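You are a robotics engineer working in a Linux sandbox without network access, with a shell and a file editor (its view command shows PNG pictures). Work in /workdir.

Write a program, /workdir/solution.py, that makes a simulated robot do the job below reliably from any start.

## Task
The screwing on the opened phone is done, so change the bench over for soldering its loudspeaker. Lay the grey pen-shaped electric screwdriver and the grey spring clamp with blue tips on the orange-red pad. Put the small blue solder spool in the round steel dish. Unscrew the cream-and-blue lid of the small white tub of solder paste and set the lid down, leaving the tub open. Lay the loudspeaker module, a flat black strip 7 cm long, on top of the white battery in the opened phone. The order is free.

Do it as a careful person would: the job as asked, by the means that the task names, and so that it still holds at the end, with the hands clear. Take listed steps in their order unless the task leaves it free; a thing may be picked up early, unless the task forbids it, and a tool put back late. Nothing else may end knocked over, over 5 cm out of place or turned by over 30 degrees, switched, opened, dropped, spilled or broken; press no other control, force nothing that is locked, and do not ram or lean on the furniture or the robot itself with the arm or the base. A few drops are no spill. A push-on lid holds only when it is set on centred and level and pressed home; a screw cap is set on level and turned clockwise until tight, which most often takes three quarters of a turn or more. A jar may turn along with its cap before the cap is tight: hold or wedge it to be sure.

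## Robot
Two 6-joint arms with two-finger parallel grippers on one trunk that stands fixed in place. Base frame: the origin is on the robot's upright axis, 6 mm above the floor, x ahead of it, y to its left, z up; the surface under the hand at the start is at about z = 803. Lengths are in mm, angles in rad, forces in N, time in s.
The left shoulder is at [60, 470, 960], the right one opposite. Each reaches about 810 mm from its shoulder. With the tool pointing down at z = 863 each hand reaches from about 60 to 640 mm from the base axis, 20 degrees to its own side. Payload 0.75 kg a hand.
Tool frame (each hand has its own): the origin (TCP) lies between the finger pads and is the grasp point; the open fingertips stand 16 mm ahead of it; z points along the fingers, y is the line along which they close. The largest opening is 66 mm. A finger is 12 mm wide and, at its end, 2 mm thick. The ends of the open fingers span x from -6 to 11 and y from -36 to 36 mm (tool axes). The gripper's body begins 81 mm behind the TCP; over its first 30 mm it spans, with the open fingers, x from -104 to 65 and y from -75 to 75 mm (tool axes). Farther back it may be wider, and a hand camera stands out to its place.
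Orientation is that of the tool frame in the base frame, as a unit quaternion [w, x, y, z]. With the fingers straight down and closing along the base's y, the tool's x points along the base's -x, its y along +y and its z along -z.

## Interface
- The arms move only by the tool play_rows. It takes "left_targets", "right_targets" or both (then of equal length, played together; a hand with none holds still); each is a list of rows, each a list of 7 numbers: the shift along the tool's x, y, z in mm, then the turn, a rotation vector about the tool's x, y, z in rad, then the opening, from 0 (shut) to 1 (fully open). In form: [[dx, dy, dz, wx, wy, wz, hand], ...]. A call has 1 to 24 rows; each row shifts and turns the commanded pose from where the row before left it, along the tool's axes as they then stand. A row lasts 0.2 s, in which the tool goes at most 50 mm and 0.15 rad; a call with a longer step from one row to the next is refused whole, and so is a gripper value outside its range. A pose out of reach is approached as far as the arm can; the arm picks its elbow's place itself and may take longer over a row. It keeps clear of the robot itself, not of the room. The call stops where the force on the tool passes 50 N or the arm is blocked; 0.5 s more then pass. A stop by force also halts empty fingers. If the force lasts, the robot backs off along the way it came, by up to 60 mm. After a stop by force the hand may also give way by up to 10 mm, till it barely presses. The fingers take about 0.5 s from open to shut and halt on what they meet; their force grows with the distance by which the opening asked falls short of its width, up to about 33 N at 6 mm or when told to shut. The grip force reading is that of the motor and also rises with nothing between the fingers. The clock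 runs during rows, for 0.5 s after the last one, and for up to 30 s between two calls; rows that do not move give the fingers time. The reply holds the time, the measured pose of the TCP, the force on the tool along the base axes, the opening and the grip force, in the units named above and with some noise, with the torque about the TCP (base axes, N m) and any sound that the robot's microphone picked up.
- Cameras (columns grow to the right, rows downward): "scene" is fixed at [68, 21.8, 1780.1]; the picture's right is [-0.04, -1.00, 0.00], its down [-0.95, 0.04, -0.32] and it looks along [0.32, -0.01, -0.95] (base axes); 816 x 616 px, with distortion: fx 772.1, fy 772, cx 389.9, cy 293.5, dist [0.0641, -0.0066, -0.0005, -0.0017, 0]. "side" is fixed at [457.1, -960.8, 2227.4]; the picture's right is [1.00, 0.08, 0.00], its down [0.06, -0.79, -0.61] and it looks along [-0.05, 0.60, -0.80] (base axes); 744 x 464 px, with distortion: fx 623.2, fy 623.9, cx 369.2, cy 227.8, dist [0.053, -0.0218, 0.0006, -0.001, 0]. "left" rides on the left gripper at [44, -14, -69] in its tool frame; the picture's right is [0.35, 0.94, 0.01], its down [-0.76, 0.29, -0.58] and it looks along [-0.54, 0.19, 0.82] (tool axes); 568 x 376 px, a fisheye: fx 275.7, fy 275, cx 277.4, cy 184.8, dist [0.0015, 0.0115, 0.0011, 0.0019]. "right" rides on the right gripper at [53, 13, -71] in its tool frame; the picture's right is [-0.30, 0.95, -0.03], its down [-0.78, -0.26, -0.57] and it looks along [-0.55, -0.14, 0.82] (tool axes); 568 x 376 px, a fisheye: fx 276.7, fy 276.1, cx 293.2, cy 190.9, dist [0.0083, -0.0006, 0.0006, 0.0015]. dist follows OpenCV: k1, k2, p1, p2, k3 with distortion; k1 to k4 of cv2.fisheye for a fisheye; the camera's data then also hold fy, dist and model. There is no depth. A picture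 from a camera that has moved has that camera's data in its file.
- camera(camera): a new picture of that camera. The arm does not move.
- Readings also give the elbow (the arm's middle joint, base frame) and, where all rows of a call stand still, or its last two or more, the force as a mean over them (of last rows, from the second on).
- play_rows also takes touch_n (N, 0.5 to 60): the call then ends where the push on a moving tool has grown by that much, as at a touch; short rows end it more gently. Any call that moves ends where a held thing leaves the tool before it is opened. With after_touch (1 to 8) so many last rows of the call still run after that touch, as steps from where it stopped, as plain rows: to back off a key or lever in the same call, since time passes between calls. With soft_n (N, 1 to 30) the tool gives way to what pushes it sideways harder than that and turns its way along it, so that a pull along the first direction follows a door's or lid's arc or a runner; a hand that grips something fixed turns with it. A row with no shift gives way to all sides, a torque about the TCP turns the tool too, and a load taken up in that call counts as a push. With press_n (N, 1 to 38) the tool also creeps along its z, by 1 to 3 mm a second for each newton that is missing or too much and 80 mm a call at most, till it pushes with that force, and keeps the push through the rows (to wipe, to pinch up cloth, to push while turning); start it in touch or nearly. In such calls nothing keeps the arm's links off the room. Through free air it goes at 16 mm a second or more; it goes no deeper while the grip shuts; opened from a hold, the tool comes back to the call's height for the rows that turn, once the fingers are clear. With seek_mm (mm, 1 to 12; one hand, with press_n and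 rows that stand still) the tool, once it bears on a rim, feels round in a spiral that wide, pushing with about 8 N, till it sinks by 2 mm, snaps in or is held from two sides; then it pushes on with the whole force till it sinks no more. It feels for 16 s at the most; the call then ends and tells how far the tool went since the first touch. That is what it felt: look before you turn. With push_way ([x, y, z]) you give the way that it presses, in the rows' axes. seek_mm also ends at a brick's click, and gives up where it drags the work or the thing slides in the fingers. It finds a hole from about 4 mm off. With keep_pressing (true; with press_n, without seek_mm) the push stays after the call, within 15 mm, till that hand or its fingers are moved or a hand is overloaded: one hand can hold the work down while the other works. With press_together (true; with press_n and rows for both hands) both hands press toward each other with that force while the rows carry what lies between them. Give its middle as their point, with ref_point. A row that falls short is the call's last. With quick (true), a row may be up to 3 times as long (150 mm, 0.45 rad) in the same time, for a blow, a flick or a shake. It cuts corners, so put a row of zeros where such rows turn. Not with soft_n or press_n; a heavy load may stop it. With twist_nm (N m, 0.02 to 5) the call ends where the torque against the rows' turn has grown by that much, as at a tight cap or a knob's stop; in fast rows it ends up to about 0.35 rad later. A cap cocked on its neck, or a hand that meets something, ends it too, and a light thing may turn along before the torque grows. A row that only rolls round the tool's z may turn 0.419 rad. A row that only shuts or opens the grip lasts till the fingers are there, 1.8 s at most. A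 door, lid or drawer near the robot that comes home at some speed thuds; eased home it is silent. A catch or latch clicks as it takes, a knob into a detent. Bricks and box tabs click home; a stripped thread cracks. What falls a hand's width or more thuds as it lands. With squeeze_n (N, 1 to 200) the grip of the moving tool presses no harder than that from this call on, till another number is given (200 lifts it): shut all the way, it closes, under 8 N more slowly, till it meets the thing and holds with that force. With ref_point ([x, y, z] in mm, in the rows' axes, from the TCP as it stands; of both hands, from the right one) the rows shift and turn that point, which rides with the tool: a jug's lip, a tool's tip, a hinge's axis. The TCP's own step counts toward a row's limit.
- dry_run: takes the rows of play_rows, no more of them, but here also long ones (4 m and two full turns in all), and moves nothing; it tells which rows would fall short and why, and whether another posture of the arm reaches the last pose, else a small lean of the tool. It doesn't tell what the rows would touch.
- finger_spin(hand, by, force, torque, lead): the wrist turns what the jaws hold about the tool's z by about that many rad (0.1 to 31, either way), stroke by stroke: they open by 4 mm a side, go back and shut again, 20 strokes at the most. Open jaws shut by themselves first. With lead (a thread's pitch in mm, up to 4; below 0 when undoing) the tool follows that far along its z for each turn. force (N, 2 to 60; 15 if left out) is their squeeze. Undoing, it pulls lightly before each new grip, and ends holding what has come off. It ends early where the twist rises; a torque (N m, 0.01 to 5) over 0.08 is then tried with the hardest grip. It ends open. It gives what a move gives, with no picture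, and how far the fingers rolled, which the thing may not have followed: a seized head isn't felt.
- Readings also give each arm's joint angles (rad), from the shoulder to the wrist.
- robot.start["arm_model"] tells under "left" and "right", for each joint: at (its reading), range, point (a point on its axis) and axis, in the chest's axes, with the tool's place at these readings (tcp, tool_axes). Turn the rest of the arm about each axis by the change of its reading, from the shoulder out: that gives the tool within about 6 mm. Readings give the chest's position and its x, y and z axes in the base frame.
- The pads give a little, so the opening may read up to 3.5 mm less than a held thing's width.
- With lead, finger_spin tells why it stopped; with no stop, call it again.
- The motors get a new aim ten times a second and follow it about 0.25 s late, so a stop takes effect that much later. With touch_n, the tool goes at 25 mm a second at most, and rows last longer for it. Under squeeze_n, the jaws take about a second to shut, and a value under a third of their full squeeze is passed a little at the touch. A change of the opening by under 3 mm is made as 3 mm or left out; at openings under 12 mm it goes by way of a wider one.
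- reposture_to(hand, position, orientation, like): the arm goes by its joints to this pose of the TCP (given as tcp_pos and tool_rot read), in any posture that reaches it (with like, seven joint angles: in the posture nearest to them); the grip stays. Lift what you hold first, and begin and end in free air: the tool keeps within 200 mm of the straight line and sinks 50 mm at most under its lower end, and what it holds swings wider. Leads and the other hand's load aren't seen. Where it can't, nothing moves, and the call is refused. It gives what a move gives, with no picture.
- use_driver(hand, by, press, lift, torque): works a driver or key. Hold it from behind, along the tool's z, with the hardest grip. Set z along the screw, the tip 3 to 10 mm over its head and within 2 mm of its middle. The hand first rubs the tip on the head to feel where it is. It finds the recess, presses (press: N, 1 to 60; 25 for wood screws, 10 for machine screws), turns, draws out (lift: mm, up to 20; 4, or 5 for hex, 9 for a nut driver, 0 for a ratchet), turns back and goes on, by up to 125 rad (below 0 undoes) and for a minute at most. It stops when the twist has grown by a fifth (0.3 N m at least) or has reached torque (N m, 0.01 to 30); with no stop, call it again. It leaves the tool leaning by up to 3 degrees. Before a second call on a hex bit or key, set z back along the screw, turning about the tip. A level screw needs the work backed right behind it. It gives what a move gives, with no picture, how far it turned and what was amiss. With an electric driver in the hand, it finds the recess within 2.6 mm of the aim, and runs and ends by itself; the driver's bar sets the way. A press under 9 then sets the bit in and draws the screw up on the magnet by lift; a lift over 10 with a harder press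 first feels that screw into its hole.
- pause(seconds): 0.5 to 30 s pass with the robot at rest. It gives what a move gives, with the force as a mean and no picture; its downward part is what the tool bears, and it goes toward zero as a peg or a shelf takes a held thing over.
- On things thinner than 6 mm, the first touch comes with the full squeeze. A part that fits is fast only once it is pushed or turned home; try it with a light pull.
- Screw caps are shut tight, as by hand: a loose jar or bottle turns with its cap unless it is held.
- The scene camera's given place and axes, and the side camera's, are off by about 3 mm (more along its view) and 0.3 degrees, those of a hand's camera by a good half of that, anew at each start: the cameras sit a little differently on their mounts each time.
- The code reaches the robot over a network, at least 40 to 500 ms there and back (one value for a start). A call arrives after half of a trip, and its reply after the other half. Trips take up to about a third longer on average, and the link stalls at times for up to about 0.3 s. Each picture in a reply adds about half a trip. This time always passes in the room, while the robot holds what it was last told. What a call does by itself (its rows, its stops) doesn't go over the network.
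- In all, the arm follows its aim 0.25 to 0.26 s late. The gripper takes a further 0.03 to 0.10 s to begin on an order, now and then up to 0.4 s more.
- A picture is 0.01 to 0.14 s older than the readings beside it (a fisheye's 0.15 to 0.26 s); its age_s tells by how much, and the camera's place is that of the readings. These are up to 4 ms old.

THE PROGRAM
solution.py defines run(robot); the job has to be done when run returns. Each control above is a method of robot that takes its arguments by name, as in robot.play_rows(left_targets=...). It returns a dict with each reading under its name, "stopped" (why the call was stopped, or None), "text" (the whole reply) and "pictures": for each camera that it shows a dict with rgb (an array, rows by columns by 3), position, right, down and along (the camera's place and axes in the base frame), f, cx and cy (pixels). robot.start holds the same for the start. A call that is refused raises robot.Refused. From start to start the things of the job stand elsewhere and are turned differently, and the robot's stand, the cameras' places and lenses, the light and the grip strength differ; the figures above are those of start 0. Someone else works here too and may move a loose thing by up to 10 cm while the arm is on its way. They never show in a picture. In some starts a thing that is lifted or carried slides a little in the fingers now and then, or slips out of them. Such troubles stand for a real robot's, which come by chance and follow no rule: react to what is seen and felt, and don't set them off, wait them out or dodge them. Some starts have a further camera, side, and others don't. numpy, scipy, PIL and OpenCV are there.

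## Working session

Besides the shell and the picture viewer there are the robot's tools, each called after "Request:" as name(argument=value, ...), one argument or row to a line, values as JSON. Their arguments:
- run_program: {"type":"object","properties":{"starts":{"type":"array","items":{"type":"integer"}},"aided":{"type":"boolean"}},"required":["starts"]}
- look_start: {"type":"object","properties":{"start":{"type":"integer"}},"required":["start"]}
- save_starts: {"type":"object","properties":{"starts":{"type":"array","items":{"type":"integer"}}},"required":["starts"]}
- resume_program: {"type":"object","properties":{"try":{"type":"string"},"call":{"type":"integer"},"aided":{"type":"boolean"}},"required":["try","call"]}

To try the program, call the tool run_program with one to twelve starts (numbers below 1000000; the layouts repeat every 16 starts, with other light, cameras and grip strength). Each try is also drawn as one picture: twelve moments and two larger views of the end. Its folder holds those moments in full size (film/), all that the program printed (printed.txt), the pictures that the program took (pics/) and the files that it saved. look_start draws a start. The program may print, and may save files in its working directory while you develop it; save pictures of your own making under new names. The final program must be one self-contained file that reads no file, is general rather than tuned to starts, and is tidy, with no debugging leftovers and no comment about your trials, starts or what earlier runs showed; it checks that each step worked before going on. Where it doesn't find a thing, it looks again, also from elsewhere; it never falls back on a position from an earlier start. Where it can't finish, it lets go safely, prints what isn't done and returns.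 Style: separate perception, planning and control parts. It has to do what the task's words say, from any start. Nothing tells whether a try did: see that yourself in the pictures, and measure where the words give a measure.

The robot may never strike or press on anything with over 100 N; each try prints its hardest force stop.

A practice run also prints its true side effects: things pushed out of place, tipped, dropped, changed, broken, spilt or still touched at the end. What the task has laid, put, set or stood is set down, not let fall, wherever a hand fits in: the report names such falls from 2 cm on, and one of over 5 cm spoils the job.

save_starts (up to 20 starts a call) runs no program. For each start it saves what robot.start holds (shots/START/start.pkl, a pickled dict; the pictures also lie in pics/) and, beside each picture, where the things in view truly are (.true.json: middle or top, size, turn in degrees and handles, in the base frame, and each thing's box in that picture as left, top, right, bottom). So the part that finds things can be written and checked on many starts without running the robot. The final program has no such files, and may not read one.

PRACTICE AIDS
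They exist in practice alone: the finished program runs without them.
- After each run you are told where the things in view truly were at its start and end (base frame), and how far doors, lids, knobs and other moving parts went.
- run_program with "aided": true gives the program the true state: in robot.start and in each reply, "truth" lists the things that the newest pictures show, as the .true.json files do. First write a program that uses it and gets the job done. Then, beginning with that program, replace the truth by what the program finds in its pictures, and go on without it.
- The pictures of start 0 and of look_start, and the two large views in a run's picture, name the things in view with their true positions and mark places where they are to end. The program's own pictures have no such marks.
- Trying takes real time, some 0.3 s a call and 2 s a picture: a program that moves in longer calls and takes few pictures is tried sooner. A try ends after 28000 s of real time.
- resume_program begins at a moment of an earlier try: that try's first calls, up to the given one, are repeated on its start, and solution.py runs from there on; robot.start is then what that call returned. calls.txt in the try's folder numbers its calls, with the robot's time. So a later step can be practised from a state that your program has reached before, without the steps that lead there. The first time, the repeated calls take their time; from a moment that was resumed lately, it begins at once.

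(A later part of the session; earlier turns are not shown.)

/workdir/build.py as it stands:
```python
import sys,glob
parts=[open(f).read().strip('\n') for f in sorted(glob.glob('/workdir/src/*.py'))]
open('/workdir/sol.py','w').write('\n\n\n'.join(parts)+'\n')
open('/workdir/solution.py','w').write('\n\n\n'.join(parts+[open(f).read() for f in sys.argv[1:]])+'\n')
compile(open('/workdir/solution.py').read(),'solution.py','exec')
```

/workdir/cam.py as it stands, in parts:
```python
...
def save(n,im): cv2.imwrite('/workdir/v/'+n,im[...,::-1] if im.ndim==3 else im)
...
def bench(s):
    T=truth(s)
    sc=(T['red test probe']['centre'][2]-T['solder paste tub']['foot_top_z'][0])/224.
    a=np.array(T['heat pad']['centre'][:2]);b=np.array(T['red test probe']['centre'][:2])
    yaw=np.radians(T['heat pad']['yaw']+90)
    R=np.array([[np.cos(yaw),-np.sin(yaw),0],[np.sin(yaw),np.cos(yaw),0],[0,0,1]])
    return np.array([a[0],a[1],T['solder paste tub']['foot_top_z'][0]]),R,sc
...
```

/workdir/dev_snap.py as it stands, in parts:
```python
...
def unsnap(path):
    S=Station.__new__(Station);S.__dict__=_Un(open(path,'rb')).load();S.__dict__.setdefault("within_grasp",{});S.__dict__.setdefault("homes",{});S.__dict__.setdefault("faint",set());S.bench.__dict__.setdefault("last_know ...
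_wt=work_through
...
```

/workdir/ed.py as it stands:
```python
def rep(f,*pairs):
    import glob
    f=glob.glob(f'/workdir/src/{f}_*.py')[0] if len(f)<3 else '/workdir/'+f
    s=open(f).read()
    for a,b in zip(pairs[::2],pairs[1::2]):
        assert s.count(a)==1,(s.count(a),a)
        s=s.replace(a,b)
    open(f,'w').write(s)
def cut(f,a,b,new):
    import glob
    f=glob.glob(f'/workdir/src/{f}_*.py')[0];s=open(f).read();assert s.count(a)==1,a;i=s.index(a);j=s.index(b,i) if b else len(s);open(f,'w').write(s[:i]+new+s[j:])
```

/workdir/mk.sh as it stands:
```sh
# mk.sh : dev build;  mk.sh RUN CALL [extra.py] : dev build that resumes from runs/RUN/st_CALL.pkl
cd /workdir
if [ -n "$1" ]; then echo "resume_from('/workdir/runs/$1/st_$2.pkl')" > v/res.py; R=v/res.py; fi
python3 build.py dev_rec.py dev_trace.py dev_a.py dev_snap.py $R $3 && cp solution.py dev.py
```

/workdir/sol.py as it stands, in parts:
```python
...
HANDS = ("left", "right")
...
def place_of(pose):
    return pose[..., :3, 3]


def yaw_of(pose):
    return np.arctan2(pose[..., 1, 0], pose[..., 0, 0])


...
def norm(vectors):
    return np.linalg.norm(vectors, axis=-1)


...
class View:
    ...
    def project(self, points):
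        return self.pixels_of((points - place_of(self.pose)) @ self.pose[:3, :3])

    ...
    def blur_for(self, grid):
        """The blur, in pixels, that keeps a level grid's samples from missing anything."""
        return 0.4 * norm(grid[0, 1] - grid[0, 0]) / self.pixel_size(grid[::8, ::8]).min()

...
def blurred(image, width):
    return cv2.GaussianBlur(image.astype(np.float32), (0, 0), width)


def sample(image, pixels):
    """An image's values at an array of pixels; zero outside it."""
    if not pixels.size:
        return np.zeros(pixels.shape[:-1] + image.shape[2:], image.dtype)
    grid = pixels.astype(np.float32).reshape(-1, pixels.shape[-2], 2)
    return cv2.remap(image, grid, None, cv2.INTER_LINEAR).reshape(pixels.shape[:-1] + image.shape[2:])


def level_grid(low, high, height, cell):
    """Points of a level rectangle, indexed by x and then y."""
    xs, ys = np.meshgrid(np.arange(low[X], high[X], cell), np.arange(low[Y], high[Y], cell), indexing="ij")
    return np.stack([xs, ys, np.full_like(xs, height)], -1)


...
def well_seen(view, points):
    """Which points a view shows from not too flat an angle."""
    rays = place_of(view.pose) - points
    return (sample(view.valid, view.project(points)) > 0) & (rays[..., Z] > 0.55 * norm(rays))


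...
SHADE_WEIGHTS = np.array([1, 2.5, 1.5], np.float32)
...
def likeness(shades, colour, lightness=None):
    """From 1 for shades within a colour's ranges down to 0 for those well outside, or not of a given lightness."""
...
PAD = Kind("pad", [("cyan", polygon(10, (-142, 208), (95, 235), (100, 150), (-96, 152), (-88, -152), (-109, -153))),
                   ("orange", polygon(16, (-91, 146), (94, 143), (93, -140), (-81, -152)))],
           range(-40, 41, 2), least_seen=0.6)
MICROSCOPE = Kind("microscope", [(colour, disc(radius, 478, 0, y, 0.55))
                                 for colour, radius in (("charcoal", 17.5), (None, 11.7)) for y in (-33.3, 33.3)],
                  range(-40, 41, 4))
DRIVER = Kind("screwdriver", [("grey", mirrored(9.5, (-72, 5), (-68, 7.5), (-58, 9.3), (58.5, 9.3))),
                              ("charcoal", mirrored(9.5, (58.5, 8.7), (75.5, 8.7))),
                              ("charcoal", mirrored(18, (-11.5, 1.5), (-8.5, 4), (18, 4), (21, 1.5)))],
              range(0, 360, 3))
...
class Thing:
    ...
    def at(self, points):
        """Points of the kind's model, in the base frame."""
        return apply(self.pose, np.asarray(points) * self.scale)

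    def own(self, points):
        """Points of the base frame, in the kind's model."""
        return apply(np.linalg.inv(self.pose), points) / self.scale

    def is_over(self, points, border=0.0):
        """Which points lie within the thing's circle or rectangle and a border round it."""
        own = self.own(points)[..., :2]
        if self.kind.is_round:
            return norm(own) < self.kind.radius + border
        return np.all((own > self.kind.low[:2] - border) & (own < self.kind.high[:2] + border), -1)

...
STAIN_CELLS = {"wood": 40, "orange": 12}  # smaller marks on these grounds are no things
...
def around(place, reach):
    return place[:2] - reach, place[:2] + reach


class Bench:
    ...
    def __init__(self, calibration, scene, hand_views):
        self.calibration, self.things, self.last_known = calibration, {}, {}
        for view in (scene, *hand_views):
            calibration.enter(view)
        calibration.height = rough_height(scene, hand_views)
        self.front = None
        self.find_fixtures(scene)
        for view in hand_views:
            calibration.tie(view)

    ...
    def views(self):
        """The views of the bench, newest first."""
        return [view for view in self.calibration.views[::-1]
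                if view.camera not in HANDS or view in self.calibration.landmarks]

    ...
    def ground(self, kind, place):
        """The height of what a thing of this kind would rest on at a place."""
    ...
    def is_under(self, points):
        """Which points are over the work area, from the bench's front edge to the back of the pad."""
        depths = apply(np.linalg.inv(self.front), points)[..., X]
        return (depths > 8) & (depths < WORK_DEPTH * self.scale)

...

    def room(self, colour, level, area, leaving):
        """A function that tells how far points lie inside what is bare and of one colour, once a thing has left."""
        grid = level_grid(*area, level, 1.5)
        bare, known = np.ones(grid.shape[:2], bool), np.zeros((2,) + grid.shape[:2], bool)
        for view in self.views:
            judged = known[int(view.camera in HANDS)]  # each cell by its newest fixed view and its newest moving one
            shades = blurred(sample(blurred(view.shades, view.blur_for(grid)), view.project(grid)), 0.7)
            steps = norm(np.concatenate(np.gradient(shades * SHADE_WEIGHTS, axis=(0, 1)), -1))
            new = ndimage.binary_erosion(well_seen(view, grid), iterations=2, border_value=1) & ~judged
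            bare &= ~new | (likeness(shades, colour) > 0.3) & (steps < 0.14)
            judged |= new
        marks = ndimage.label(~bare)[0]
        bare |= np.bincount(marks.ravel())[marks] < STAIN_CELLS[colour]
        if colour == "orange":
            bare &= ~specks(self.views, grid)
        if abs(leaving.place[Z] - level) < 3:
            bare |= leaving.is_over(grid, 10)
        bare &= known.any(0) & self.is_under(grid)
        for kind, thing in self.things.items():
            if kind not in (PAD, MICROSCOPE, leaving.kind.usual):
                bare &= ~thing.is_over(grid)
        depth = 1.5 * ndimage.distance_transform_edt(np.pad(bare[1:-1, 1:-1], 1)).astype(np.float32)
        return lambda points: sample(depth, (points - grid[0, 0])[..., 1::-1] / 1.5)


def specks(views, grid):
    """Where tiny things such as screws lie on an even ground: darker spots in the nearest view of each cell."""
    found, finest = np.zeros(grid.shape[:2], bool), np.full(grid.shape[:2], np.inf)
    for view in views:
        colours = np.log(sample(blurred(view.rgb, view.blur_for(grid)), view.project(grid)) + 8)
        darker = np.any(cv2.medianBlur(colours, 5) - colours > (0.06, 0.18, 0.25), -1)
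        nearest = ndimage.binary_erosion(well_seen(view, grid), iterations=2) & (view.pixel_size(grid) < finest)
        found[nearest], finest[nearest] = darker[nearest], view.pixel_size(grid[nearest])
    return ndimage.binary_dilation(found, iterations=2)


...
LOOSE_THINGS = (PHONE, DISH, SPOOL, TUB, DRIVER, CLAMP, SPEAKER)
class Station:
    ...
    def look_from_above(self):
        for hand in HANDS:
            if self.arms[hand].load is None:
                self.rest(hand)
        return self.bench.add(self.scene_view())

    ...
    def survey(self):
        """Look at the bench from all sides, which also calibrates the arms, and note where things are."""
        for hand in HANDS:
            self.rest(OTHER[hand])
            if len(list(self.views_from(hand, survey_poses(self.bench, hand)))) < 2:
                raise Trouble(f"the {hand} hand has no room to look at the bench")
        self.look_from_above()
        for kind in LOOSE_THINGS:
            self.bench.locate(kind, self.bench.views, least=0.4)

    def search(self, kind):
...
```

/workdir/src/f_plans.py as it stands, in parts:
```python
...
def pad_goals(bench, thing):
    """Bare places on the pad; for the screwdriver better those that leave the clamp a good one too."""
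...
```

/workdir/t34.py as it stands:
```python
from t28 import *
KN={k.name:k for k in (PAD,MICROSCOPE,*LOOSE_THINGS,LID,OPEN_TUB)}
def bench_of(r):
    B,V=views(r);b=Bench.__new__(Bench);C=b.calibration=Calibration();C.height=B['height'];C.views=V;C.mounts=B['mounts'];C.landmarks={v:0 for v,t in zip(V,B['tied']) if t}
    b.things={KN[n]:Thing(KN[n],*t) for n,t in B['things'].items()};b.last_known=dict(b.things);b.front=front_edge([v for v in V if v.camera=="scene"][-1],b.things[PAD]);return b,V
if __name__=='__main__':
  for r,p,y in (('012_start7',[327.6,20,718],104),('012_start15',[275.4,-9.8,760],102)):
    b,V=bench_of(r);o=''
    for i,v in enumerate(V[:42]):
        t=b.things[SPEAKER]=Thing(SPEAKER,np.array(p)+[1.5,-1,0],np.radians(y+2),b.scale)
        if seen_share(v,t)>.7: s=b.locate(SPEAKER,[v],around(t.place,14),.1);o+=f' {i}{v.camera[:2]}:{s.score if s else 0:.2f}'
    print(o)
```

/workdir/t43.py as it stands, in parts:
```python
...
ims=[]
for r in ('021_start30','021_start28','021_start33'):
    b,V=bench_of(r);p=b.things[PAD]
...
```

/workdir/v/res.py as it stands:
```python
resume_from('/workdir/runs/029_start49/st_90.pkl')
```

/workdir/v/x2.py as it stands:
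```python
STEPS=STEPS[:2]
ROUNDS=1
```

```bash
cd /workdir && grep -E 'locate (tub|lid)|search' runs/031_start49/trace.txt | cut -c1-120; sh mk.sh 029_start44 61 v/x2.py
```

```text
6  locate tub ['l'] (array([308.8, 172.7, 776.8]), 268, 0.967, 0.56) 0.6s
52  locate lid ['l'] (array([333.8, 250.2, 777. ]), 208, 0.936, 0.93) 0.5s
74  locate lid ['s'] (array([334.5, 249.3, 776.7]), 207, 0.962, 0.85) 0.5s
```

Request:
resume_program(
  try="029_start44",
  call=61,
  aided=true,
)

```text
start 44: the program ran to its end; ended at 265 s after 35 calls; force stops 0; side effects: none; picture: runs/032_start44/film.png
truly, at the start (base frame, mm): electric screwdriver middle [381.0, -138.0, 825.0], turned -87.0 degrees; heat pad middle [523.0, -75.0, 831.0], turned -95.0 degrees; solder spool middle [318.0, 86.0, 829.0], turned -99.0 degrees; parts dish top [353.0, 321.0, 817.0], turned -96.0 degrees; solder paste tub middle [353.0, 160.0, 824.0], turned -99.0 degrees; loudspeaker module middle [364.0, 48.0, 817.0], turned -5.0 degrees; phone battery middle [328.0, -44.0, 823.0], turned -91.0 degrees; spring clamp middle [313.0, -278.0, 821.0], turned -5.0 degrees; red test probe middle [393.0, 40.0, 1041.0], turned 91.0 degrees; tighten button middle [382.0, -134.0, 835.0], slid to -0.0 (shut 0.0, open 1.0); loosen button middle [383.0, -151.0, 835.0], slid to -0.0 (shut 0.0, open 1.0); opened phone middle [327.0, -58.0, 823.0], turned -91.0 degrees; screwdriver bit middle [377.0, -51.0, 826.0], turned to -0.0 degrees (shut 0.0, open 360.0); padded envelope middle [330.0, -78.0, 816.0], turned -106.0 degrees; heat-shrink sleeve middle [459.0, -161.0, 837.0], turned -134.0 degrees; lint-free wipe middle [318.0, -218.0, 818.0], its own corners [[275.0, -182.0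, 815.0], [275.0, -254.0, 815.0], [361.0, -254.0, 815.0], [361.0, -186.0, 815.0]], 100% lying open
truly, at the end (base frame, mm): electric screwdriver middle [483.0, -125.0, 842.0], turned -112.0 degrees; heat pad middle [522.0, -75.0, 831.0], turned -95.0 degrees; solder spool middle [369.0, 319.0, 834.0], turned -83.0 degrees; parts dish top [359.0, 320.0, 817.0], turned -96.0 degrees; solder paste tub middle [353.0, 160.0, 824.0], turned -99.0 degrees; loudspeaker module middle [364.0, 48.0, 817.0], turned -5.0 degrees; phone battery middle [328.0, -44.0, 823.0], turned -91.0 degrees; spring clamp middle [313.0, -278.0, 821.0], turned -5.0 degrees; alcohol sprayer middle [300.0, -441.0, 832.0], turned -3.0 degrees; spray trigger middle [280.0, -485.0, 827.0], turned to -0.0 degrees (shut 0.0, open 22.0); long driver bit middle [267.0, -380.0, 817.0], turned -41.0 degrees; orange pliers middle [387.0, -540.0, 819.0], turned -9.0 degrees; cotton bud middle [289.0, -372.0, 817.0], turned -33.0 degrees; pliers arm middle [392.0, -551.0, 819.0], turned to -0.0 degrees (shut 0.0, open 28.0); white cable middle [415.0, -412.0, 820.0]; yellow toothbrush middle [376.0, -357.0, 821.0], turned -13.0 degrees
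truly, parts that move: tighten button slides from 0 (shut) to 1 (open) mm: -0 at the start, -0 to -0 on the way, -0 at the end; loosen button slides from 0 (shut) to 1 (open) mm: -0 at the start, -0 to -0 on the way, -0 at the end; screwdriver bit turns from 0 (shut) to 360 (open) degrees: -0 at the start, -0 to 0.1 on the way, 0.1 at the end; spray trigger turns from 0 (shut) to 22 (open) degrees: -0 at the start, -0 to -0 on the way, -0 at the end; pliers arm turns from 0 (shut) to 28 (open) degrees: -0 at the start, -0 to -0 on the way, -0 at the end; sprung jaw slides from 0 (shut) to 16 (open) mm: -0 at the start, -0 to -0 on the way, -0 at the end; clamp arm turns from 0 (shut) to 26 (open) degrees: -0 at the start, -0 to -0 on the way, -0 at the end; tweezers leg turns from 0 (shut) to 4 (open) degrees: -0 at the start, -0 to -0 on the way, -0 at the end
Trying to lay the screwdriver on the pad: stopped in row 15 (right hand): the held thing left the tool; the commanded pose is now the measured one.
The bench is changed over.
```

```bash
cd /workdir && export OMP_NUM_THREADS=1 OPENBLAS_NUM_THREADS=1 && grep -E 'approach|grip|locate screw' runs/032_start44/trace.txt | cut -c1-140; python3 - <<'E'
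from ed import *
cut('dd','    def room(self, colour, level, area, leaving):','def specks(','''    def room(self, colour, level, area, leaving):
        """A function that tells how far points lie inside what is bare and of one colour, once a thing has left."""
        grid = level_grid(*area, level, 1.5)
        bare = bare_cells(self.views, grid, colour)
        beneath = leaving.is_over(grid, 20 if colour == "orange" else 10)
        if colour == "orange" and beneath.any():  # it has fallen there, so the first views show that ground
            bare |= beneath & bare_cells(self.views[-SURVEY_VIEWS:], grid, colour)
        elif abs(leaving.place[Z] - level) < 3:
            bare |= beneath
        bare &= self.is_under(grid)
        for kind, thing in self.things.items():
            if kind not in (PAD, MICROSCOPE, leaving.kind.usual):
                bare &= ~thing.is_over(grid)
        depth = 1.5 * ndimage.distance_transform_edt(np.pad(bare[1:-1, 1:-1], 1)).astype(np.float32)
        return lambda points: sample(depth, (points - grid[0, 0])[..., 1::-1] / 1.5)


def bare_cells(views, grid, colour):
    """Which cells of a level grid show even ground of a colour, each in its first fixed view and first moving one."""
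    bare, known = np.ones(grid.shape[:2], bool), np.zeros((2,) + grid.shape[:2], bool)
    for view in views:
        judged = known[int(view.camera in HANDS)]
        shades = blurred(sample(blurred(view.shades, view.blur_for(grid)), view.project(grid)), 0.7)
        steps = norm(np.concatenate(np.gradient(shades * SHADE_WEIGHTS, axis=(0, 1)), -1))
        new = ndimage.binary_erosion(well_seen(view, grid), iterations=2, border_value=1) & ~judged
        bare &= ~new | (likeness(shades, colour) > 0.3) & (steps < 0.14)
        judged |= new
    marks = ndimage.label(~bare)[0]
    bare |= np.bincount(marks.ravel())[marks] < STAIN_CELLS[colour]
    if colour == "orange":
        bare &= ~specks(views, grid)
    return bare & known.any(0)


''')
rep('dd','''bare_cells(self.views[-SURVEY_VIEWS:], grid, colour)''','''bare_cells(self.first_views, grid, colour)''',
'''        self.front = None
''','''        self.front = None
        self.first_views = []  # from before anything was moved
''')
rep('h','''        self.look_from_above()
        for kind in LOOSE_THINGS:
''','''        self.look_from_above()
        self.bench.first_views = self.bench.views
        for kind in LOOSE_THINGS:
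''')
rep('dev_snap.py','S.__dict__.setdefault("faint",set());','S.__dict__.setdefault("faint",set());S.bench.__dict__.setdefault("first_views",S.bench.views[-14:]);')
rep('t34.py','b.last_known=dict(b.things);','b.last_known=dict(b.things);b.first_views=b.views[-14:];')
E
sh mk.sh; sed -n '/^def is_unmoved/,$p' src/f_plans.py; cat > t57.py <<'E'
from t34 import *
ims=[]
for r in ('032_start44','021_start33'):
    b,V=bench_of(r);p=b.things[PAD];t=b.things[DRIVER]
    g=p.at(level_grid((-100,-160),(100,150),16,.6)[::-1,::-1]);v=V[-1]
    room=b.room('orange',b.ground(DRIVER,p.place),around(p.place,170),t)
    im=sample(v.rgb,v.project(g)).copy();im[room(g)<1]//=3
    G,c=pad_goals(b,t);i=c.argmin();u=replace(t,place=place_of(G[i]),yaw=yaw_of(G[i]))
    for x,y,_ in p.own(u.at(t.kind.edges)): cv2.circle(im,(int((150-y)/.6),int((100-x)/.6)),0,(0,255,0))
    ims.append(im)
cam.save('p.jpg',cam.grid(ims,2))
E
python3 t57.py
```

```text
4  locate screwdriver ['r'] (array([ 381.6, -134.3,  817.7]), 273, 1.0, 0.81) 0.6s
4 approach screwdriver right cost 5 [28.   0.   2.5] yaw 0 pitch 12 goal [515.1 -71.1 834.1]
8  grip (np.float64(18.605276252831132), 200.0, 'screwdriver') 16.4 32.1 [ 382.2 -161.7  818.8]
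17  locate screwdriver ['r'] (array([490.7, -94.7, 835.3]), -105, 1.09, 0.71) 0.7s
20  locate screwdriver ['r'] (array([489.4, -97.2, 833.2]), -105, 1.028, 0.71) 0.6s
20 approach screwdriver right cost 7 [41.1 -0.   1.5] yaw 0 pitch 0 goal [ 479.1 -119.1  834.1]
24  grip (np.float64(19.126969242943627), 200.0, 'screwdriver') 16.4 31.7 [ 478.4 -136.2  836. ]
33  locate screwdriver ['r'] (array([ 485.1, -119.7,  834.3]), -111, 1.048, 0.69) 0.6s
35  locate screwdriver ['s'] (array([ 482.9, -121.7,  834.1]), -112, 1.017, 0.52) 0.5s
def is_unmoved(before, now):
    turn = 0 if now.kind.is_round else now.kind.radius * np.sin((now.yaw - before.yaw) / 2)
    return max(norm((now.place - before.place)[:2]), abs(turn)) < 7


def is_on_pad(bench, thing):
    return bench.things[PAD].covers(thing.at(thing.kind.edges[::5]), 1) == 1


def is_in_dish(bench, thing):
    return norm(bench.things[DISH].own(thing.place)[:2]) < 20


def is_on_battery(bench, thing):
    return bool(np.all(np.abs(bench.things[PHONE].own(thing.at(thing.kind.edges))[:, :2]) < (44, 37)))


HOLDING_YAW = -np.pi / 2  # at which the left hand's fingers stand between those of the right


@dataclass
class Handover:
    """How the tub is held aslant in the air: its body by the right hand, its lid by the left."""
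    frame: np.ndarray  # at the tub's foot, z along its axis, x the way the right fingers point
    scale: float
    stroke: tuple = None  # the yaws in that frame between which the left hand has room to turn

    def lid_pose(self, yaw=HOLDING_YAW, rise=0.0):
        return self.frame @ spin(Z, yaw) @ hand_pose(np.multiply.outer(self.scale * GRIPS[TUB].height + rise, UP), 0)

    def body_pose(self, back=0.0):
        return self.frame @ hand_pose([5 - back, 0, 0], 0, np.pi / 2)

    def moved(self, before, after):
        """The same, once a hand that holds the tub has gone from one pose to another."""
        return replace(self, frame=after @ np.linalg.inv(before) @ self.frame)


def plan_handover(bench, bodies, tub):
    """A pose of the tub at which both arms have room, and the left hand most room to turn."""
    blocks = obstacles(bench, [TUB], floor=2)
    left, right = (Space(replace(body, opening=52, load=None), blocks) for body in bodies)
    pad, yaws = bench.things[PAD], HOLDING_YAW + np.radians(np.arange(-180, 181, 15))
    options = np.array(list(itertools.product((-205, -190, -175), range(130, 300, 15), np.radians(range(50, 140, 10)),
                                              np.radians((26, 32, 38)))))
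    places = pad.at(options[:, :3] * [1, 1, 0]) + 33 * UP
    frames = shift(places) @ spin(Z, pad.yaw + options[:, 2]) @ spin(Y, options[:, 3])
    trial = Handover(frames, tub.scale)
    costs = (tightness(*(right.gaps_at(trial.body_pose(back)) for back in (-6, 20, 45)))
             + posture_cost("right", trial.body_pose()) + 0.06 * norm(places - tub.place) + 12 * options[:, 3]
             + 40 * np.maximum(0.6 - joints_for("right", trial.body_pose())[:, 4], 0))
    plans = []
    for index in np.argsort(costs)[:min(90, np.isfinite(costs).sum())]:
        trial = Handover(frames[index], tub.scale)
        centres, radii = right.body.balls(joints_for("right", trial.body_pose()))
        apart = norm(centres - places[index]) > 65
        left.other = centres[apart], radii[apart]
        gaps = np.minimum(*(left.gaps_at(trial.lid_pose(yaws, rise)) for rise in (0, 18)))
        for steps in range(3, 13):
            for first in range(12 - steps, 13):
                cost = costs[index] + tightness(*gaps[first:first + steps + 1]) + 90 / steps
                plans.append((float(cost), replace(trial, stroke=(yaws[first], yaws[first + steps]))))
    cost, plan = min(plans, key=lambda each: each[0], default=(np.inf, None))
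    if not np.isfinite(cost):
        raise Trouble("the hands have no room to open the tub")
    return plan


def plan_lid(bench, bodies, tub_plan, handover):
    """Where and how the left hand sets the lid down while the right holds the tub."""
    lid = replace(tub_plan.thing, kind=LID)
    grasp = grasp_poses(lid, GRIPS[LID])[0][0]
    goals = lid_goals(bench, lid, [tub_plan.thing_at(tub_plan.release).place, place_of(handover.frame)])
    holder = bodies[1].balls(joints_for("right", handover.body_pose()))
    over, release, cost = plan_release(bench, bodies[0], lid, GRIPS[LID], grasp, *goals, holder)
    plan = Transfer("left", lid, GRIPS[LID], over, grasp, over, over, release, cost)
    return replace(plan, thing=plan.thing_at(release), grasp=release)
```

View /workdir/v/p.jpg

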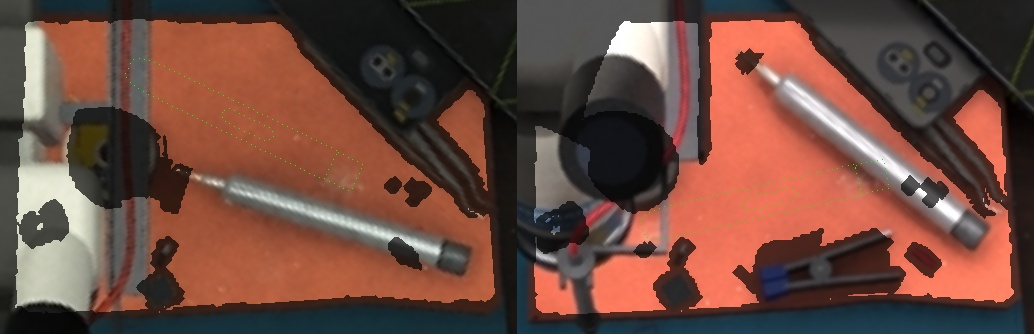

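```bash
cd /workdir && export OMP_NUM_THREADS=1 OPENBLAS_NUM_THREADS=1 && python3 - <<'E'
from ed import *
rep('dd','''        beneath = leaving.is_over(grid, 20 if colour == "orange" else 10)
        if colour == "orange" and beneath.any():  # it has fallen there, so the first views show that ground
            bare |= beneath & bare_cells(self.first_views, grid, colour)
        elif abs(leaving.place[Z] - level) < 3:
            bare |= beneath
''','''        if colour == "orange":  # if the thing is on the pad it has fallen there, so the first views show that ground
            bare |= leaving.is_over(grid, 32) & bare_cells(self.first_views, grid, colour)
        elif abs(leaving.place[Z] - level) < 3:
            bare |= leaving.is_over(grid, 10)
''')
E
python3 build.py; grep -n "first_views\|Bench" mock.py t16.py | head; timeout 200 python3 mock.py 1 5 2>&1 | tail -5 | cut -c1-200
```

```text
t16.py:5:    B=Bench(Calibration(),[v for v in V if v.camera=='scene'][1],H[:2])
    return self._map_async(func, iterable, mapstar, chunksize).get()
           ~~~~~~~~~~~~~~~~~~~~~~~~~~~~~~~~~~~~~~~~~~~~~~~~~~~~~~~^^
    raise self._value
AttributeError: 'Bench' object has no attribute 'first_views'
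```

```bash
cd /workdir && export OMP_NUM_THREADS=1 OPENBLAS_NUM_THREADS=1 && grep -n "last_known" mock.py t16.py | cut -c1-260; sed -i -E 's/([A-Za-z.]+)\.last_known=/\1.first_views=\1.views;\1.last_known=/; s/([A-Za-z]+)\.homes=\{\}/\1.homes={};\1.faint=set()/' mock.py t16.py; timeout 200 python3 mock.py 1 5 2>&1 | tail -5 | cut -c1-200; sh mk.sh; rm -rf src_033; cp -r src src_033
```

```text
mock.py:14:    R=Mock();S=Station.__new__(Station);S.link=Link(R);S.bench=B;S.carried={};S.placed=set();S.within_grasp={};S.homes={};B.last_known=dict(B.things);C=Calibration()
1: 0s 4s 2s 2s 4s 57 673 19 12 ('left', -18, -1, 4, 76) spoo(79,31,28) scre(121,36,29) clam(50,33,47) tub(51,45,75) lid(43,56,56) open(54,32,16) loud(62,27,29)
5: 1s 6s 8s 2s 12s 57 706 99 11 ('left', -15, -1, 4, 67) spoo(18,37,43) scre(119,37,30) clam(34,36,85) tub(47,45,74) lid(47,57,44) open(49,32,15) loud(17,38,69)
```

Request:
run_program(
  starts=[56,57,58,59,60,61,62,63,64,65,66,67],
)

```text
start 56: the program ran to its end; ended at 535 s after 184 calls; force stops 0; side effects: none; picture: runs/033_start56/film.png
truly, at the start (base frame, mm): electric screwdriver middle [336.0, -86.0, 804.0], turned -84.0 degrees; heat pad middle [469.0, -18.0, 810.0], turned -92.0 degrees; solder spool middle [273.0, 141.0, 809.0], turned 73.0 degrees; parts dish top [293.0, 355.0, 797.0], turned -92.0 degrees; solder paste tub middle [295.0, 211.0, 803.0], turned -81.0 degrees; loudspeaker module middle [309.0, 92.0, 796.0], turned -2.0 degrees; phone battery middle [278.0, 0.0, 802.0], turned -88.0 degrees; spring clamp middle [262.0, -223.0, 801.0], turned -6.0 degrees; red test probe middle [337.0, 86.0, 1013.0], turned 92.0 degrees; microscope head middle [381.0, 93.0, 1138.0], slid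 to -0.0 (shut -21.0, open 21.0); focus knob middle [465.0, 131.0, 1138.0], turned to -0.0 degrees (shut -150.0, open 150.0); loosen button middle [338.0, -99.0, 813.0], slid to -0.0 (shut 0.0, open 1.0); tighten button middle [336.0, -83.0, 814.0], slid to -0.0 (shut 0.0, open 1.0); heat-shrink sleeve middle [411.0, -104.0, 815.0], turned -131.0 degrees; lint-free wipe middle [279.0, -167.0, 797.0], its own corners [[236.0, -135.0, 795.0], [239.0, -204.0, 795.0], [322.0, -199.0, 795.0], [319.0, -134.0, 795.0]], 100% lying open; screwdriver bit middle [327.0, -3.0, 805.0], turned to 0.0 degrees (shut 0.0, open 360.0)
truly, at the end (base frame, mm): electric screwdriver middle [491.0, -10.0, 819.0], turned -121.0 degrees; heat pad middle [469.0, -18.0, 810.0], turned -92.0 degrees; solder spool middle [283.0, 348.0, 813.0], turned 99.0 degrees; parts dish top [292.0, 352.0, 797.0], turned -93.0 degrees; solder paste tub middle [295.0, 211.0, 803.0], turned -82.0 degrees; loudspeaker module middle [277.0, 0.0, 806.0], turned 91.0 degrees; phone battery middle [280.0, 0.0, 802.0], turned -88.0 degrees; spring clamp middle [426.0, -29.0, 818.0], turned -91.0 degrees; spray trigger middle [257.0, -426.0, 806.0], turned to -0.0 degrees (shut 0.0, open 22.0); pliers arm middle [368.0, -484.0, 799.0], turned to 0.0 degrees (shut 0.0, open 28.0); orange pliers middle [363.0, -474.0, 798.0], turned -6.0 degrees; alcohol sprayer middle [274.0, -383.0, 811.0], turned 0.0 degrees; 9 V battery middle [386.0, -577.0, 819.0], turned -118.0 degrees; parts dish middle [292.0, 352.0, 805.0], turned -93.0 degrees; long driver bit middle [239.0, -326.0, 796.0], turned -38.0 degrees; cotton bud middle [260.0, -316.0, 796.0], turned -29.0 degrees
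truly, parts that move: microscope head slides from -21 (shut) to 21 (open) mm: -0 at the start, -0 to -0 on the way, -0 at the end; focus knob turns from -150 (shut) to 150 (open) degrees: -0 at the start, -0 to -0 on the way, -0 at the end; loosen button slides from 0 (shut) to 1 (open) mm: -0 at the start, -0 to -0 on the way, -0 at the end; tighten button slides from 0 (shut) to 1 (open) mm: -0 at the start, -0 to -0 on the way, -0 at the end; screwdriver bit turns from 0 (shut) to 360 (open) degrees: 0 at the start, 0 to 0 on the way, -0 at the end; spray trigger turns from 0 (shut) to 22 (open) degrees: -0 at the start, -0 to -0 on the way, -0 at the end; pliers arm turns from 0 (shut) to 28 (open) degrees: 0 at the start, 0 to 0 on the way, 0 at the end; sprung jaw slides from 0 (shut) to 16 (open) mm: -0 at the start, -0 to -0 on the way, -0 at the end
The bench is changed over.

start 57: the program ran to its end; ended at 527 s after 191 calls; force stops 0; side effects: none; picture: runs/033_start57/film.png
truly, at the start (base frame, mm): electric screwdriver middle [430.0, -87.0, 737.0], turned -76.0 degrees; heat pad middle [542.0, -8.0, 742.0], turned -84.0 degrees; solder spool middle [344.0, 109.0, 741.0], turned 122.0 degrees; parts dish top [348.0, 295.0, 730.0], turned -88.0 degrees; solder paste tub middle [363.0, 181.0, 736.0], turned -91.0 degrees; loudspeaker module middle [382.0, 72.0, 730.0], turned 6.0 degrees; phone battery middle [367.0, -15.0, 735.0], turned -80.0 degrees; spring clamp middle [380.0, -226.0, 733.0], turned 4.0 degrees; focus knob middle [519.0, 126.0, 1043.0], turned to -0.0 degrees (shut -150.0, open 150.0); microscope head middle [448.0, 82.0, 1043.0], slid to -0.0 (shut -19.0, open 19.0); red test probe middle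 [409.0, 69.0, 928.0], turned 96.0 degrees; flat screwdriver middle [441.0, 291.0, 752.0], turned -80.0 degrees; sprung jaw middle [446.0, 246.0, 740.0], slid to -0.0 (shut 0.0, open 14.0); board holder middle [472.0, 248.0, 737.0], turned 4.0 degrees; blank card middle [436.0, 274.0, 728.0], turned -84.0 degrees; hex bolt middle [428.0, 187.0, 734.0], turned -76.0 degrees
truly, at the end (base frame, mm): electric screwdriver middle [541.0, -8.0, 752.0], turned -131.0 degrees; heat pad middle [542.0, -7.0, 742.0], turned -84.0 degrees; solder spool middle [341.0, 284.0, 745.0], turned 140.0 degrees; parts dish top [346.0, 292.0, 730.0], turned -90.0 degrees; solder paste tub middle [362.0, 179.0, 736.0], turned -91.0 degrees; loudspeaker module middle [366.0, -17.0, 739.0], turned 69.0 degrees; phone battery middle [369.0, -16.0, 735.0], turned -80.0 degrees; spring clamp middle [570.0, -44.0, 748.0], turned -131.0 degrees; spray trigger middle [402.0, -405.0, 739.0], turned to -0.0 degrees (shut 0.0, open 22.0); alcohol sprayer middle [411.0, -364.0, 743.0], turned 8.0 degrees; parts dish middle [346.0, 292.0, 738.0], turned -90.0 degrees; long driver bit middle [372.0, -316.0, 730.0], turned -30.0 degrees; cotton bud middle [391.0, -305.0, 730.0], turned -21.0 degrees; 9 V battery middle [525.0, -516.0, 751.0], turned -119.0 degrees; pliers arm middle [510.0, -443.0, 732.0], turned to -0.0 degrees (shut 0.0, open 28.0); pliers arm middle [517.0, 379.0, 732.0], turned to 0.0 degrees (shut 0.0, open 28.0)
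truly, parts that move: focus knob turns from -150 (shut) to 150 (open) degrees: -0 at the start, -0 to -0 on the way, -0 at the end; microscope head slides from -19 (shut) to 19 (open) mm: -0 at the start, -0 to -0 on the way, -0 at the end; sprung jaw slides from 0 (shut) to 14 (open) mm: -0 at the start, -0 to -0 on the way, -0 at the end; tighten button slides from 0 (shut) to 1 (open) mm: -0 at the start, -0 to -0 on the way, -0 at the end; loosen button slides from 0 (shut) to 1 (open) mm: -0 at the start, -0 to -0 on the way, -0 at the end; spray trigger turns from 0 (shut) to 22 (open) degrees: -0 at the start, -0 to -0 on the way, -0 at the end; pliers arm turns from 0 (shut) to 28 (open) degrees: -0 at the start, -0 to -0 on the way, -0 at the end; clamp arm turns from 0 (shut) to 26 (open) degrees: -0 at the start, -0 to -0 on the way, -0 at the end
The bench is changed over.

start 58: the program ran to its end; ended at 523 s after 195 calls; force stops 0; side effects: none; picture: runs/033_start58/film.png
truly, at the start (base frame, mm): electric screwdriver middle [394.0, -98.0, 814.0], turned -81.0 degrees; heat pad middle [526.0, -20.0, 820.0], turned -88.0 degrees; solder spool middle [316.0, 209.0, 818.0], turned -118.0 degrees; parts dish top [322.0, 319.0, 806.0], turned -102.0 degrees; solder paste tub middle [337.0, 145.0, 813.0], turned -100.0 degrees; loudspeaker module middle [356.0, 82.0, 806.0], turned 2.0 degrees; phone battery middle [331.0, -13.0, 812.0], turned -84.0 degrees; spring clamp middle [328.0, -241.0, 811.0], turned -3.0 degrees; red test probe middle [385.0, 77.0, 1027.0], turned 106.0 degrees; loosen button middle [397.0, -111.0, 824.0], slid to -0.0 (shut 0.0, open 1.0); tighten button middle [394.0, -95.0, 824.0],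 slid to -0.0 (shut 0.0, open 1.0); lint-free wipe middle [341.0, -184.0, 807.0], its own corners [[296.0, -153.0, 805.0], [303.0, -224.0, 805.0], [387.0, -214.0, 805.0], [380.0, -148.0, 805.0]], 100% lying open; microscope head middle [429.0, 87.0, 1155.0], slid to -0.0 (shut -21.0, open 21.0); padded envelope middle [337.0, -46.0, 805.0], turned -99.0 degrees; opened phone middle [332.0, -26.0, 812.0], turned -84.0 degrees; small USB connector middle [394.0, -208.0, 807.0], turned 110.0 degrees
truly, at the end (base frame, mm): electric screwdriver middle [525.0, -37.0, 831.0], turned -140.0 degrees; heat pad middle [526.0, -20.0, 820.0], turned -88.0 degrees; solder spool middle [332.0, 315.0, 822.0], turned -87.0 degrees; parts dish top [325.0, 317.0, 806.0], turned -103.0 degrees; solder paste tub middle [336.0, 147.0, 813.0], turned -100.0 degrees; loudspeaker module middle [329.0, -14.0, 816.0], turned 91.0 degrees; phone battery middle [329.0, -11.0, 812.0], turned -84.0 degrees; spring clamp middle [499.0, 9.0, 828.0], turned 18.0 degrees; spray trigger middle [335.0, -449.0, 816.0], turned to -0.0 degrees (shut 0.0, open 22.0); alcohol sprayer middle [349.0, -404.0, 821.0], turned 4.0 degrees; long driver bit middle [310.0, -348.0, 806.0], turned -35.0 degrees; cotton bud middle [331.0, -337.0, 806.0], turned -26.0 degrees; parts dish middle [325.0, 317.0, 815.0], turned -103.0 degrees; orange pliers middle [446.0, -490.0, 808.0], turned -3.0 degrees; pliers arm middle [452.0, -501.0, 809.0], turned to -0.0 degrees (shut 0.0, open 28.0); 9 V battery middle [482.0, -596.0, 830.0], turned -78.0 degrees
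truly, parts that move: loosen button slides from 0 (shut) to 1 (open) mm: -0 at the start, -0 to -0 on the way, -0 at the end; tighten button slides from 0 (shut) to 1 (open) mm: -0 at the start, -0 to -0 on the way, -0 at the end; microscope head slides from -21 (shut) to 21 (open) mm: -0 at the start, -0 to -0 on the way, -0 at the end; screwdriver bit turns from 0 (shut) to 360 (open) degrees: 0 at the start, 0 to 0 on the way, -0 at the end; clamp arm turns from 0 (shut) to 26 (open) degrees: -0 at the start, -0 to -0 on the way, -0 at the end; spray trigger turns from 0 (shut) to 22 (open) degrees: -0 at the start, -0 to -0 on the way, -0 at the end; pliers arm turns from 0 (shut) to 28 (open) degrees: -0 at the start, -0 to -0 on the way, -0 at the end; sprung jaw slides from 0 (shut) to 16 (open) mm: -0 at the start, -0 to -0 on the way, -0 at the end
The bench is changed over.

start 59: the program ran to its end; ended at 517 s after 189 calls; force stops 0; side effects: none; picture: runs/033_start59/film.png
truly, at the start (base frame, mm): electric screwdriver middle [431.0, -121.0, 726.0], turned -82.0 degrees; heat pad middle [550.0, -54.0, 732.0], turned -89.0 degrees; solder spool middle [358.0, 78.0, 731.0], turned 5.0 degrees; parts dish top [370.0, 249.0, 720.0], turned -101.0 degrees; solder paste tub middle [374.0, 150.0, 726.0], turned -89.0 degrees; loudspeaker module middle [399.0, 40.0, 720.0], turned 1.0 degrees; phone battery middle [376.0, -43.0, 725.0], turned -85.0 degrees; spring clamp middle [369.0, -248.0, 724.0], turned -4.0 degrees; red test probe middle [426.0, 35.0, 917.0], turned 114.0 degrees; microscope head middle [465.0, 44.0, 1031.0], slid to -0.0 (shut -19.0, open 19.0); focus knob middle [540.0, 81.0, 1031.0], turned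 to -0.0 degrees (shut -150.0, open 150.0); tub lid middle [374.0, 150.0, 736.0], turned -70.0 degrees; flat screwdriver middle [478.0, 251.0, 741.0], turned -86.0 degrees; wire offcut middle [423.0, 182.0, 719.0], turned -141.0 degrees; plastic washer middle [425.0, 133.0, 719.0], turned -77.0 degrees; hex bolt middle [456.0, 150.0, 723.0], turned -81.0 degrees
truly, at the end (base frame, mm): electric screwdriver middle [550.0, -65.0, 741.0], turned -141.0 degrees; heat pad middle [550.0, -54.0, 732.0], turned -89.0 degrees; solder spool middle [366.0, 255.0, 735.0], turned 17.0 degrees; parts dish top [371.0, 248.0, 720.0], turned -101.0 degrees; solder paste tub middle [375.0, 145.0, 726.0], turned -90.0 degrees; loudspeaker module middle [374.0, -45.0, 728.0], turned -74.0 degrees; phone battery middle [374.0, -43.0, 725.0], turned -85.0 degrees; spring clamp middle [527.0, -30.0, 739.0], turned 20.0 degrees; spray trigger middle [371.0, -433.0, 727.0], turned to -0.0 degrees (shut 0.0, open 22.0); alcohol sprayer middle [384.0, -393.0, 731.0], turned 4.0 degrees; long driver bit middle [347.0, -381.0, 719.0], turned -62.0 degrees; cotton bud middle [363.0, -374.0, 720.0], turned -71.0 degrees; pliers arm middle [476.0, -482.0, 722.0], turned to 0.0 degrees (shut 0.0, open 28.0); orange pliers middle [471.0, -473.0, 721.0], turned -4.0 degrees; 9 V battery middle [506.0, -556.0, 741.0], turned -112.0 degrees; white cable middle [466.0, -365.0, 723.0]
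truly, parts that move: microscope head slides from -19 (shut) to 19 (open) mm: -0 at the start, -0 to -0 on the way, -0 at the end; focus knob turns from -150 (shut) to 150 (open) degrees: -0 at the start, -0 to -0 on the way, -0 at the end; tighten button slides from 0 (shut) to 1 (open) mm: -0 at the start, -0 to -0 on the way, -0 at the end; loosen button slides from 0 (shut) to 1 (open) mm: -0 at the start, -0 to -0 on the way, -0 at the end; screwdriver bit turns from 0 (shut) to 360 (open) degrees: 0 at the start, 0 to 0 on the way, 0 at the end; spray trigger turns from 0 (shut) to 22 (open) degrees: -0 at the start, -0 to -0 on the way, -0 at the end; pliers arm turns from 0 (shut) to 28 (open) degrees: 0 at the start, 0 to 0 on the way, 0 at the end; sprung jaw slides from 0 (shut) to 14 (open) mm: -0 at the start, -0 to -0 on the way, -0 at the end
The bench is changed over.

start 60: the program ran to its end; ended at 495 s after 185 calls; force stops 0; side effects: none; picture: runs/033_start60/film.png
truly, at the start (base frame, mm): electric screwdriver middle [381.0, -138.0, 825.0], turned -87.0 degrees; heat pad middle [523.0, -75.0, 831.0], turned -95.0 degrees; solder spool middle [318.0, 86.0, 829.0], turned -99.0 degrees; parts dish top [353.0, 321.0, 817.0], turned -96.0 degrees; solder paste tub middle [353.0, 160.0, 824.0], turned -99.0 degrees; loudspeaker module middle [364.0, 48.0, 817.0], turned -5.0 degrees; phone battery middle [328.0, -44.0, 823.0], turned -91.0 degrees; spring clamp middle [313.0, -278.0, 821.0], turned -5.0 degrees; red test probe middle [393.0, 40.0, 1041.0], turned 91.0 degrees; tighten button middle [382.0, -134.0, 835.0], slid to -0.0 (shut 0.0, open 1.0); loosen button middle [383.0, -151.0, 835.0], slid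 to -0.0 (shut 0.0, open 1.0); opened phone middle [327.0, -58.0, 823.0], turned -91.0 degrees; padded envelope middle [330.0, -78.0, 816.0], turned -106.0 degrees; screwdriver bit middle [377.0, -51.0, 826.0], turned to -0.0 degrees (shut 0.0, open 360.0); heat-shrink sleeve middle [459.0, -161.0, 837.0], turned -134.0 degrees; lint-free wipe middle [318.0, -218.0, 818.0], its own corners [[275.0, -182.0, 815.0], [275.0, -254.0, 815.0], [361.0, -254.0, 815.0], [361.0, -186.0, 815.0]], 100% lying open
truly, at the end (base frame, mm): electric screwdriver middle [520.0, -74.0, 842.0], turned -140.0 degrees; heat pad middle [524.0, -75.0, 831.0], turned -95.0 degrees; solder spool middle [366.0, 318.0, 834.0], turned -80.0 degrees; parts dish top [356.0, 320.0, 817.0], turned -96.0 degrees; solder paste tub middle [352.0, 161.0, 824.0], turned -99.0 degrees; loudspeaker module middle [326.0, -43.0, 827.0], turned -92.0 degrees; phone battery middle [326.0, -45.0, 823.0], turned -91.0 degrees; spring clamp middle [546.0, -110.0, 838.0], turned 40.0 degrees; alcohol sprayer middle [300.0, -441.0, 832.0], turned -3.0 degrees; spray trigger middle [280.0, -485.0, 827.0], turned to -0.0 degrees (shut 0.0, open 22.0); long driver bit middle [267.0, -380.0, 817.0], turned -41.0 degrees; orange pliers middle [387.0, -540.0, 819.0], turned -9.0 degrees; cotton bud middle [289.0, -372.0, 817.0], turned -32.0 degrees; pliers arm middle [392.0, -551.0, 819.0], turned to -0.0 degrees (shut 0.0, open 28.0); white cable middle [415.0, -412.0, 820.0]; yellow toothbrush middle [376.0, -357.0, 821.0], turned -13.0 degrees
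truly, parts that move: tighten button slides from 0 (shut) to 1 (open) mm: -0 at the start, -0 to -0 on the way, -0 at the end; loosen button slides from 0 (shut) to 1 (open) mm: -0 at the start, -0 to -0 on the way, -0 at the end; screwdriver bit turns from 0 (shut) to 360 (open) degrees: -0 at the start, -0 to -0 on the way, -0 at the end; spray trigger turns from 0 (shut) to 22 (open) degrees: -0 at the start, -0 to -0 on the way, -0 at the end; pliers arm turns from 0 (shut) to 28 (open) degrees: -0 at the start, -0 to -0 on the way, -0 at the end; sprung jaw slides from 0 (shut) to 16 (open) mm: -0 at the start, -0 to -0 on the way, -0 at the end; clamp arm turns from 0 (shut) to 26 (open) degrees: -0 at the start, -0 to -0 on the way, -0 at the end; tweezers leg turns from 0 (shut) to 4 (open) degrees: -0 at the start, -0 to -0 on the way, -0 at the end
The bench is changed over.

start 61: the program ran to its end; ended at 498 s after 190 calls; force stops 0; side effects: none; picture: runs/033_start61/film.png
truly, at the start (base frame, mm): electric screwdriver middle [403.0, -48.0, 807.0], turned -78.0 degrees; heat pad middle [530.0, 36.0, 813.0], turned -85.0 degrees; solder spool middle [291.0, 174.0, 811.0], turned 11.0 degrees; parts dish top [311.0, 391.0, 799.0], turned -101.0 degrees; solder paste tub middle [304.0, 248.0, 806.0], turned -91.0 degrees; loudspeaker module middle [357.0, 129.0, 799.0], turned 5.0 degrees; phone battery middle [336.0, 33.0, 805.0], turned -81.0 degrees; spring clamp middle [344.0, -193.0, 803.0], turned 0.0 degrees; tighten button middle [403.0, -45.0, 817.0], slid to -0.0 (shut 0.0, open 1.0); loosen button middle [407.0, -61.0, 816.0], slid to -0.0 (shut 0.0, open 1.0); lint-free wipe middle [355.0, -135.0,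 800.0], its own corners [[308.0, -107.0, 798.0], [319.0, -177.0, 798.0], [402.0, -163.0, 798.0], [392.0, -98.0, 798.0]], 100% lying open; padded envelope middle [344.0, 1.0, 798.0], turned -97.0 degrees; opened phone middle [338.0, 20.0, 805.0], turned -81.0 degrees; screwdriver bit middle [385.0, 35.0, 808.0], turned to -0.0 degrees (shut 0.0, open 360.0); red test probe middle [386.0, 125.0, 1019.0], turned 106.0 degrees; flat screwdriver middle [428.0, 368.0, 823.0], turned -82.0 degrees
truly, at the end (base frame, mm): electric screwdriver middle [523.0, 27.0, 824.0], turned -130.0 degrees; heat pad middle [531.0, 36.0, 813.0], turned -85.0 degrees; solder spool middle [308.0, 398.0, 815.0], turned 30.0 degrees; parts dish top [313.0, 390.0, 799.0], turned -101.0 degrees; solder paste tub middle [304.0, 248.0, 806.0], turned -91.0 degrees; loudspeaker module middle [335.0, 34.0, 809.0], turned 98.0 degrees; phone battery middle [338.0, 34.0, 805.0], turned -81.0 degrees; spring clamp middle [560.0, -1.0, 819.0], turned -122.0 degrees; spray trigger middle [362.0, -399.0, 809.0], turned to -0.0 degrees (shut 0.0, open 22.0); parts dish middle [313.0, 390.0, 808.0], turned -101.0 degrees; alcohol sprayer middle [374.0, -354.0, 814.0], turned 6.0 degrees; long driver bit middle [329.0, -328.0, 799.0], turned -29.0 degrees; tub lid middle [300.0, 306.0, 799.0], turned 148.0 degrees; flat screwdriver middle [428.0, 368.0, 823.0], turned -82.0 degrees; pliers arm middle [480.0, -445.0, 802.0], turned to 0.0 degrees (shut 0.0, open 28.0); blank card middle [423.0, 350.0, 798.0], turned -85.0 degrees
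truly, parts that move: tighten button slides from 0 (shut) to 1 (open) mm: -0 at the start, -0 to -0 on the way, -0 at the end; loosen button slides from 0 (shut) to 1 (open) mm: -0 at the start, -0 to -0 on the way, -0 at the end; screwdriver bit turns from 0 (shut) to 360 (open) degrees: -0 at the start, -0 to -0 on the way, -0 at the end; spray trigger turns from 0 (shut) to 22 (open) degrees: -0 at the start, -0 to -0 on the way, -0 at the end; pliers arm turns from 0 (shut) to 28 (open) degrees: 0 at the start, 0 to 0 on the way, 0 at the end; sprung jaw slides from 0 (shut) to 15 (open) mm: -0 at the start, -0 to -0 on the way, -0 at the end; clamp arm turns from 0 (shut) to 26 (open) degrees: -0 at the start, -0 to -0 on the way, -0 at the end; tweezers leg turns from 0 (shut) to 4 (open) degrees: -0 at the start, -0 to -0 on the way, -0 at the end
The bench is changed over.

start 62: the program ran to its end; ended at 558 s after 219 calls; force stops 0; side effects: none; picture: runs/033_start62/film.png
truly, at the start (base frame, mm): electric screwdriver middle [362.0, -56.0, 744.0], turned -86.0 degrees; heat pad middle [488.0, 5.0, 749.0], turned -93.0 degrees; solder spool middle [319.0, 170.0, 748.0], turned 101.0 degrees; parts dish top [316.0, 324.0, 737.0], turned -78.0 degrees; solder paste tub middle [329.0, 224.0, 743.0], turned -81.0 degrees; loudspeaker module middle [341.0, 112.0, 736.0], turned -3.0 degrees; phone battery middle [310.0, 27.0, 742.0], turned -89.0 degrees; spring clamp middle [289.0, -181.0, 740.0], turned -8.0 degrees; red test probe middle [367.0, 105.0, 939.0], turned 97.0 degrees; microscope head middle [408.0, 111.0, 1056.0], slid to -0.0 (shut -19.0, open 19.0); focus knob middle [487.0, 144.0, 1056.0], turned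 to -0.0 degrees (shut -150.0, open 150.0); tub lid middle [329.0, 224.0, 753.0], turned -59.0 degrees; flat screwdriver middle [437.0, 322.0, 758.0], turned -90.0 degrees; hex bolt middle [407.0, 220.0, 740.0], turned -85.0 degrees; wire offcut middle [382.0, 229.0, 736.0], turned -138.0 degrees; sprung jaw middle [436.0, 276.0, 746.0], slid to -0.0 (shut 0.0, open 14.0)
truly, at the end (base frame, mm): electric screwdriver middle [484.0, 7.0, 759.0], turned -140.0 degrees; heat pad middle [488.0, 5.0, 749.0], turned -93.0 degrees; solder spool middle [312.0, 315.0, 752.0], turned 125.0 degrees; parts dish top [319.0, 321.0, 737.0], turned -78.0 degrees; solder paste tub middle [331.0, 224.0, 743.0], turned -81.0 degrees; loudspeaker module middle [306.0, 22.0, 745.0], turned 97.0 degrees; phone battery middle [309.0, 27.0, 742.0], turned -89.0 degrees; spring clamp middle [513.0, -28.0, 755.0], turned -143.0 degrees; 9 V battery middle [405.0, -507.0, 758.0], turned -65.0 degrees; spray trigger middle [280.0, -371.0, 745.0], turned to -0.0 degrees (shut 0.0, open 22.0); pliers arm middle [382.0, -428.0, 739.0], turned to -0.0 degrees (shut 0.0, open 28.0); orange pliers middle [378.0, -418.0, 738.0], turned -8.0 degrees; button middle [380.0, -653.0, 786.0], slid to -0.0 (shut 0.0, open 1.0); alcohol sprayer middle [296.0, -331.0, 750.0], turned -1.0 degrees; logic board middle [298.0, -637.0, 736.0], turned -60.0 degrees; parts dish middle [319.0, 321.0, 744.0], turned -78.0 degrees
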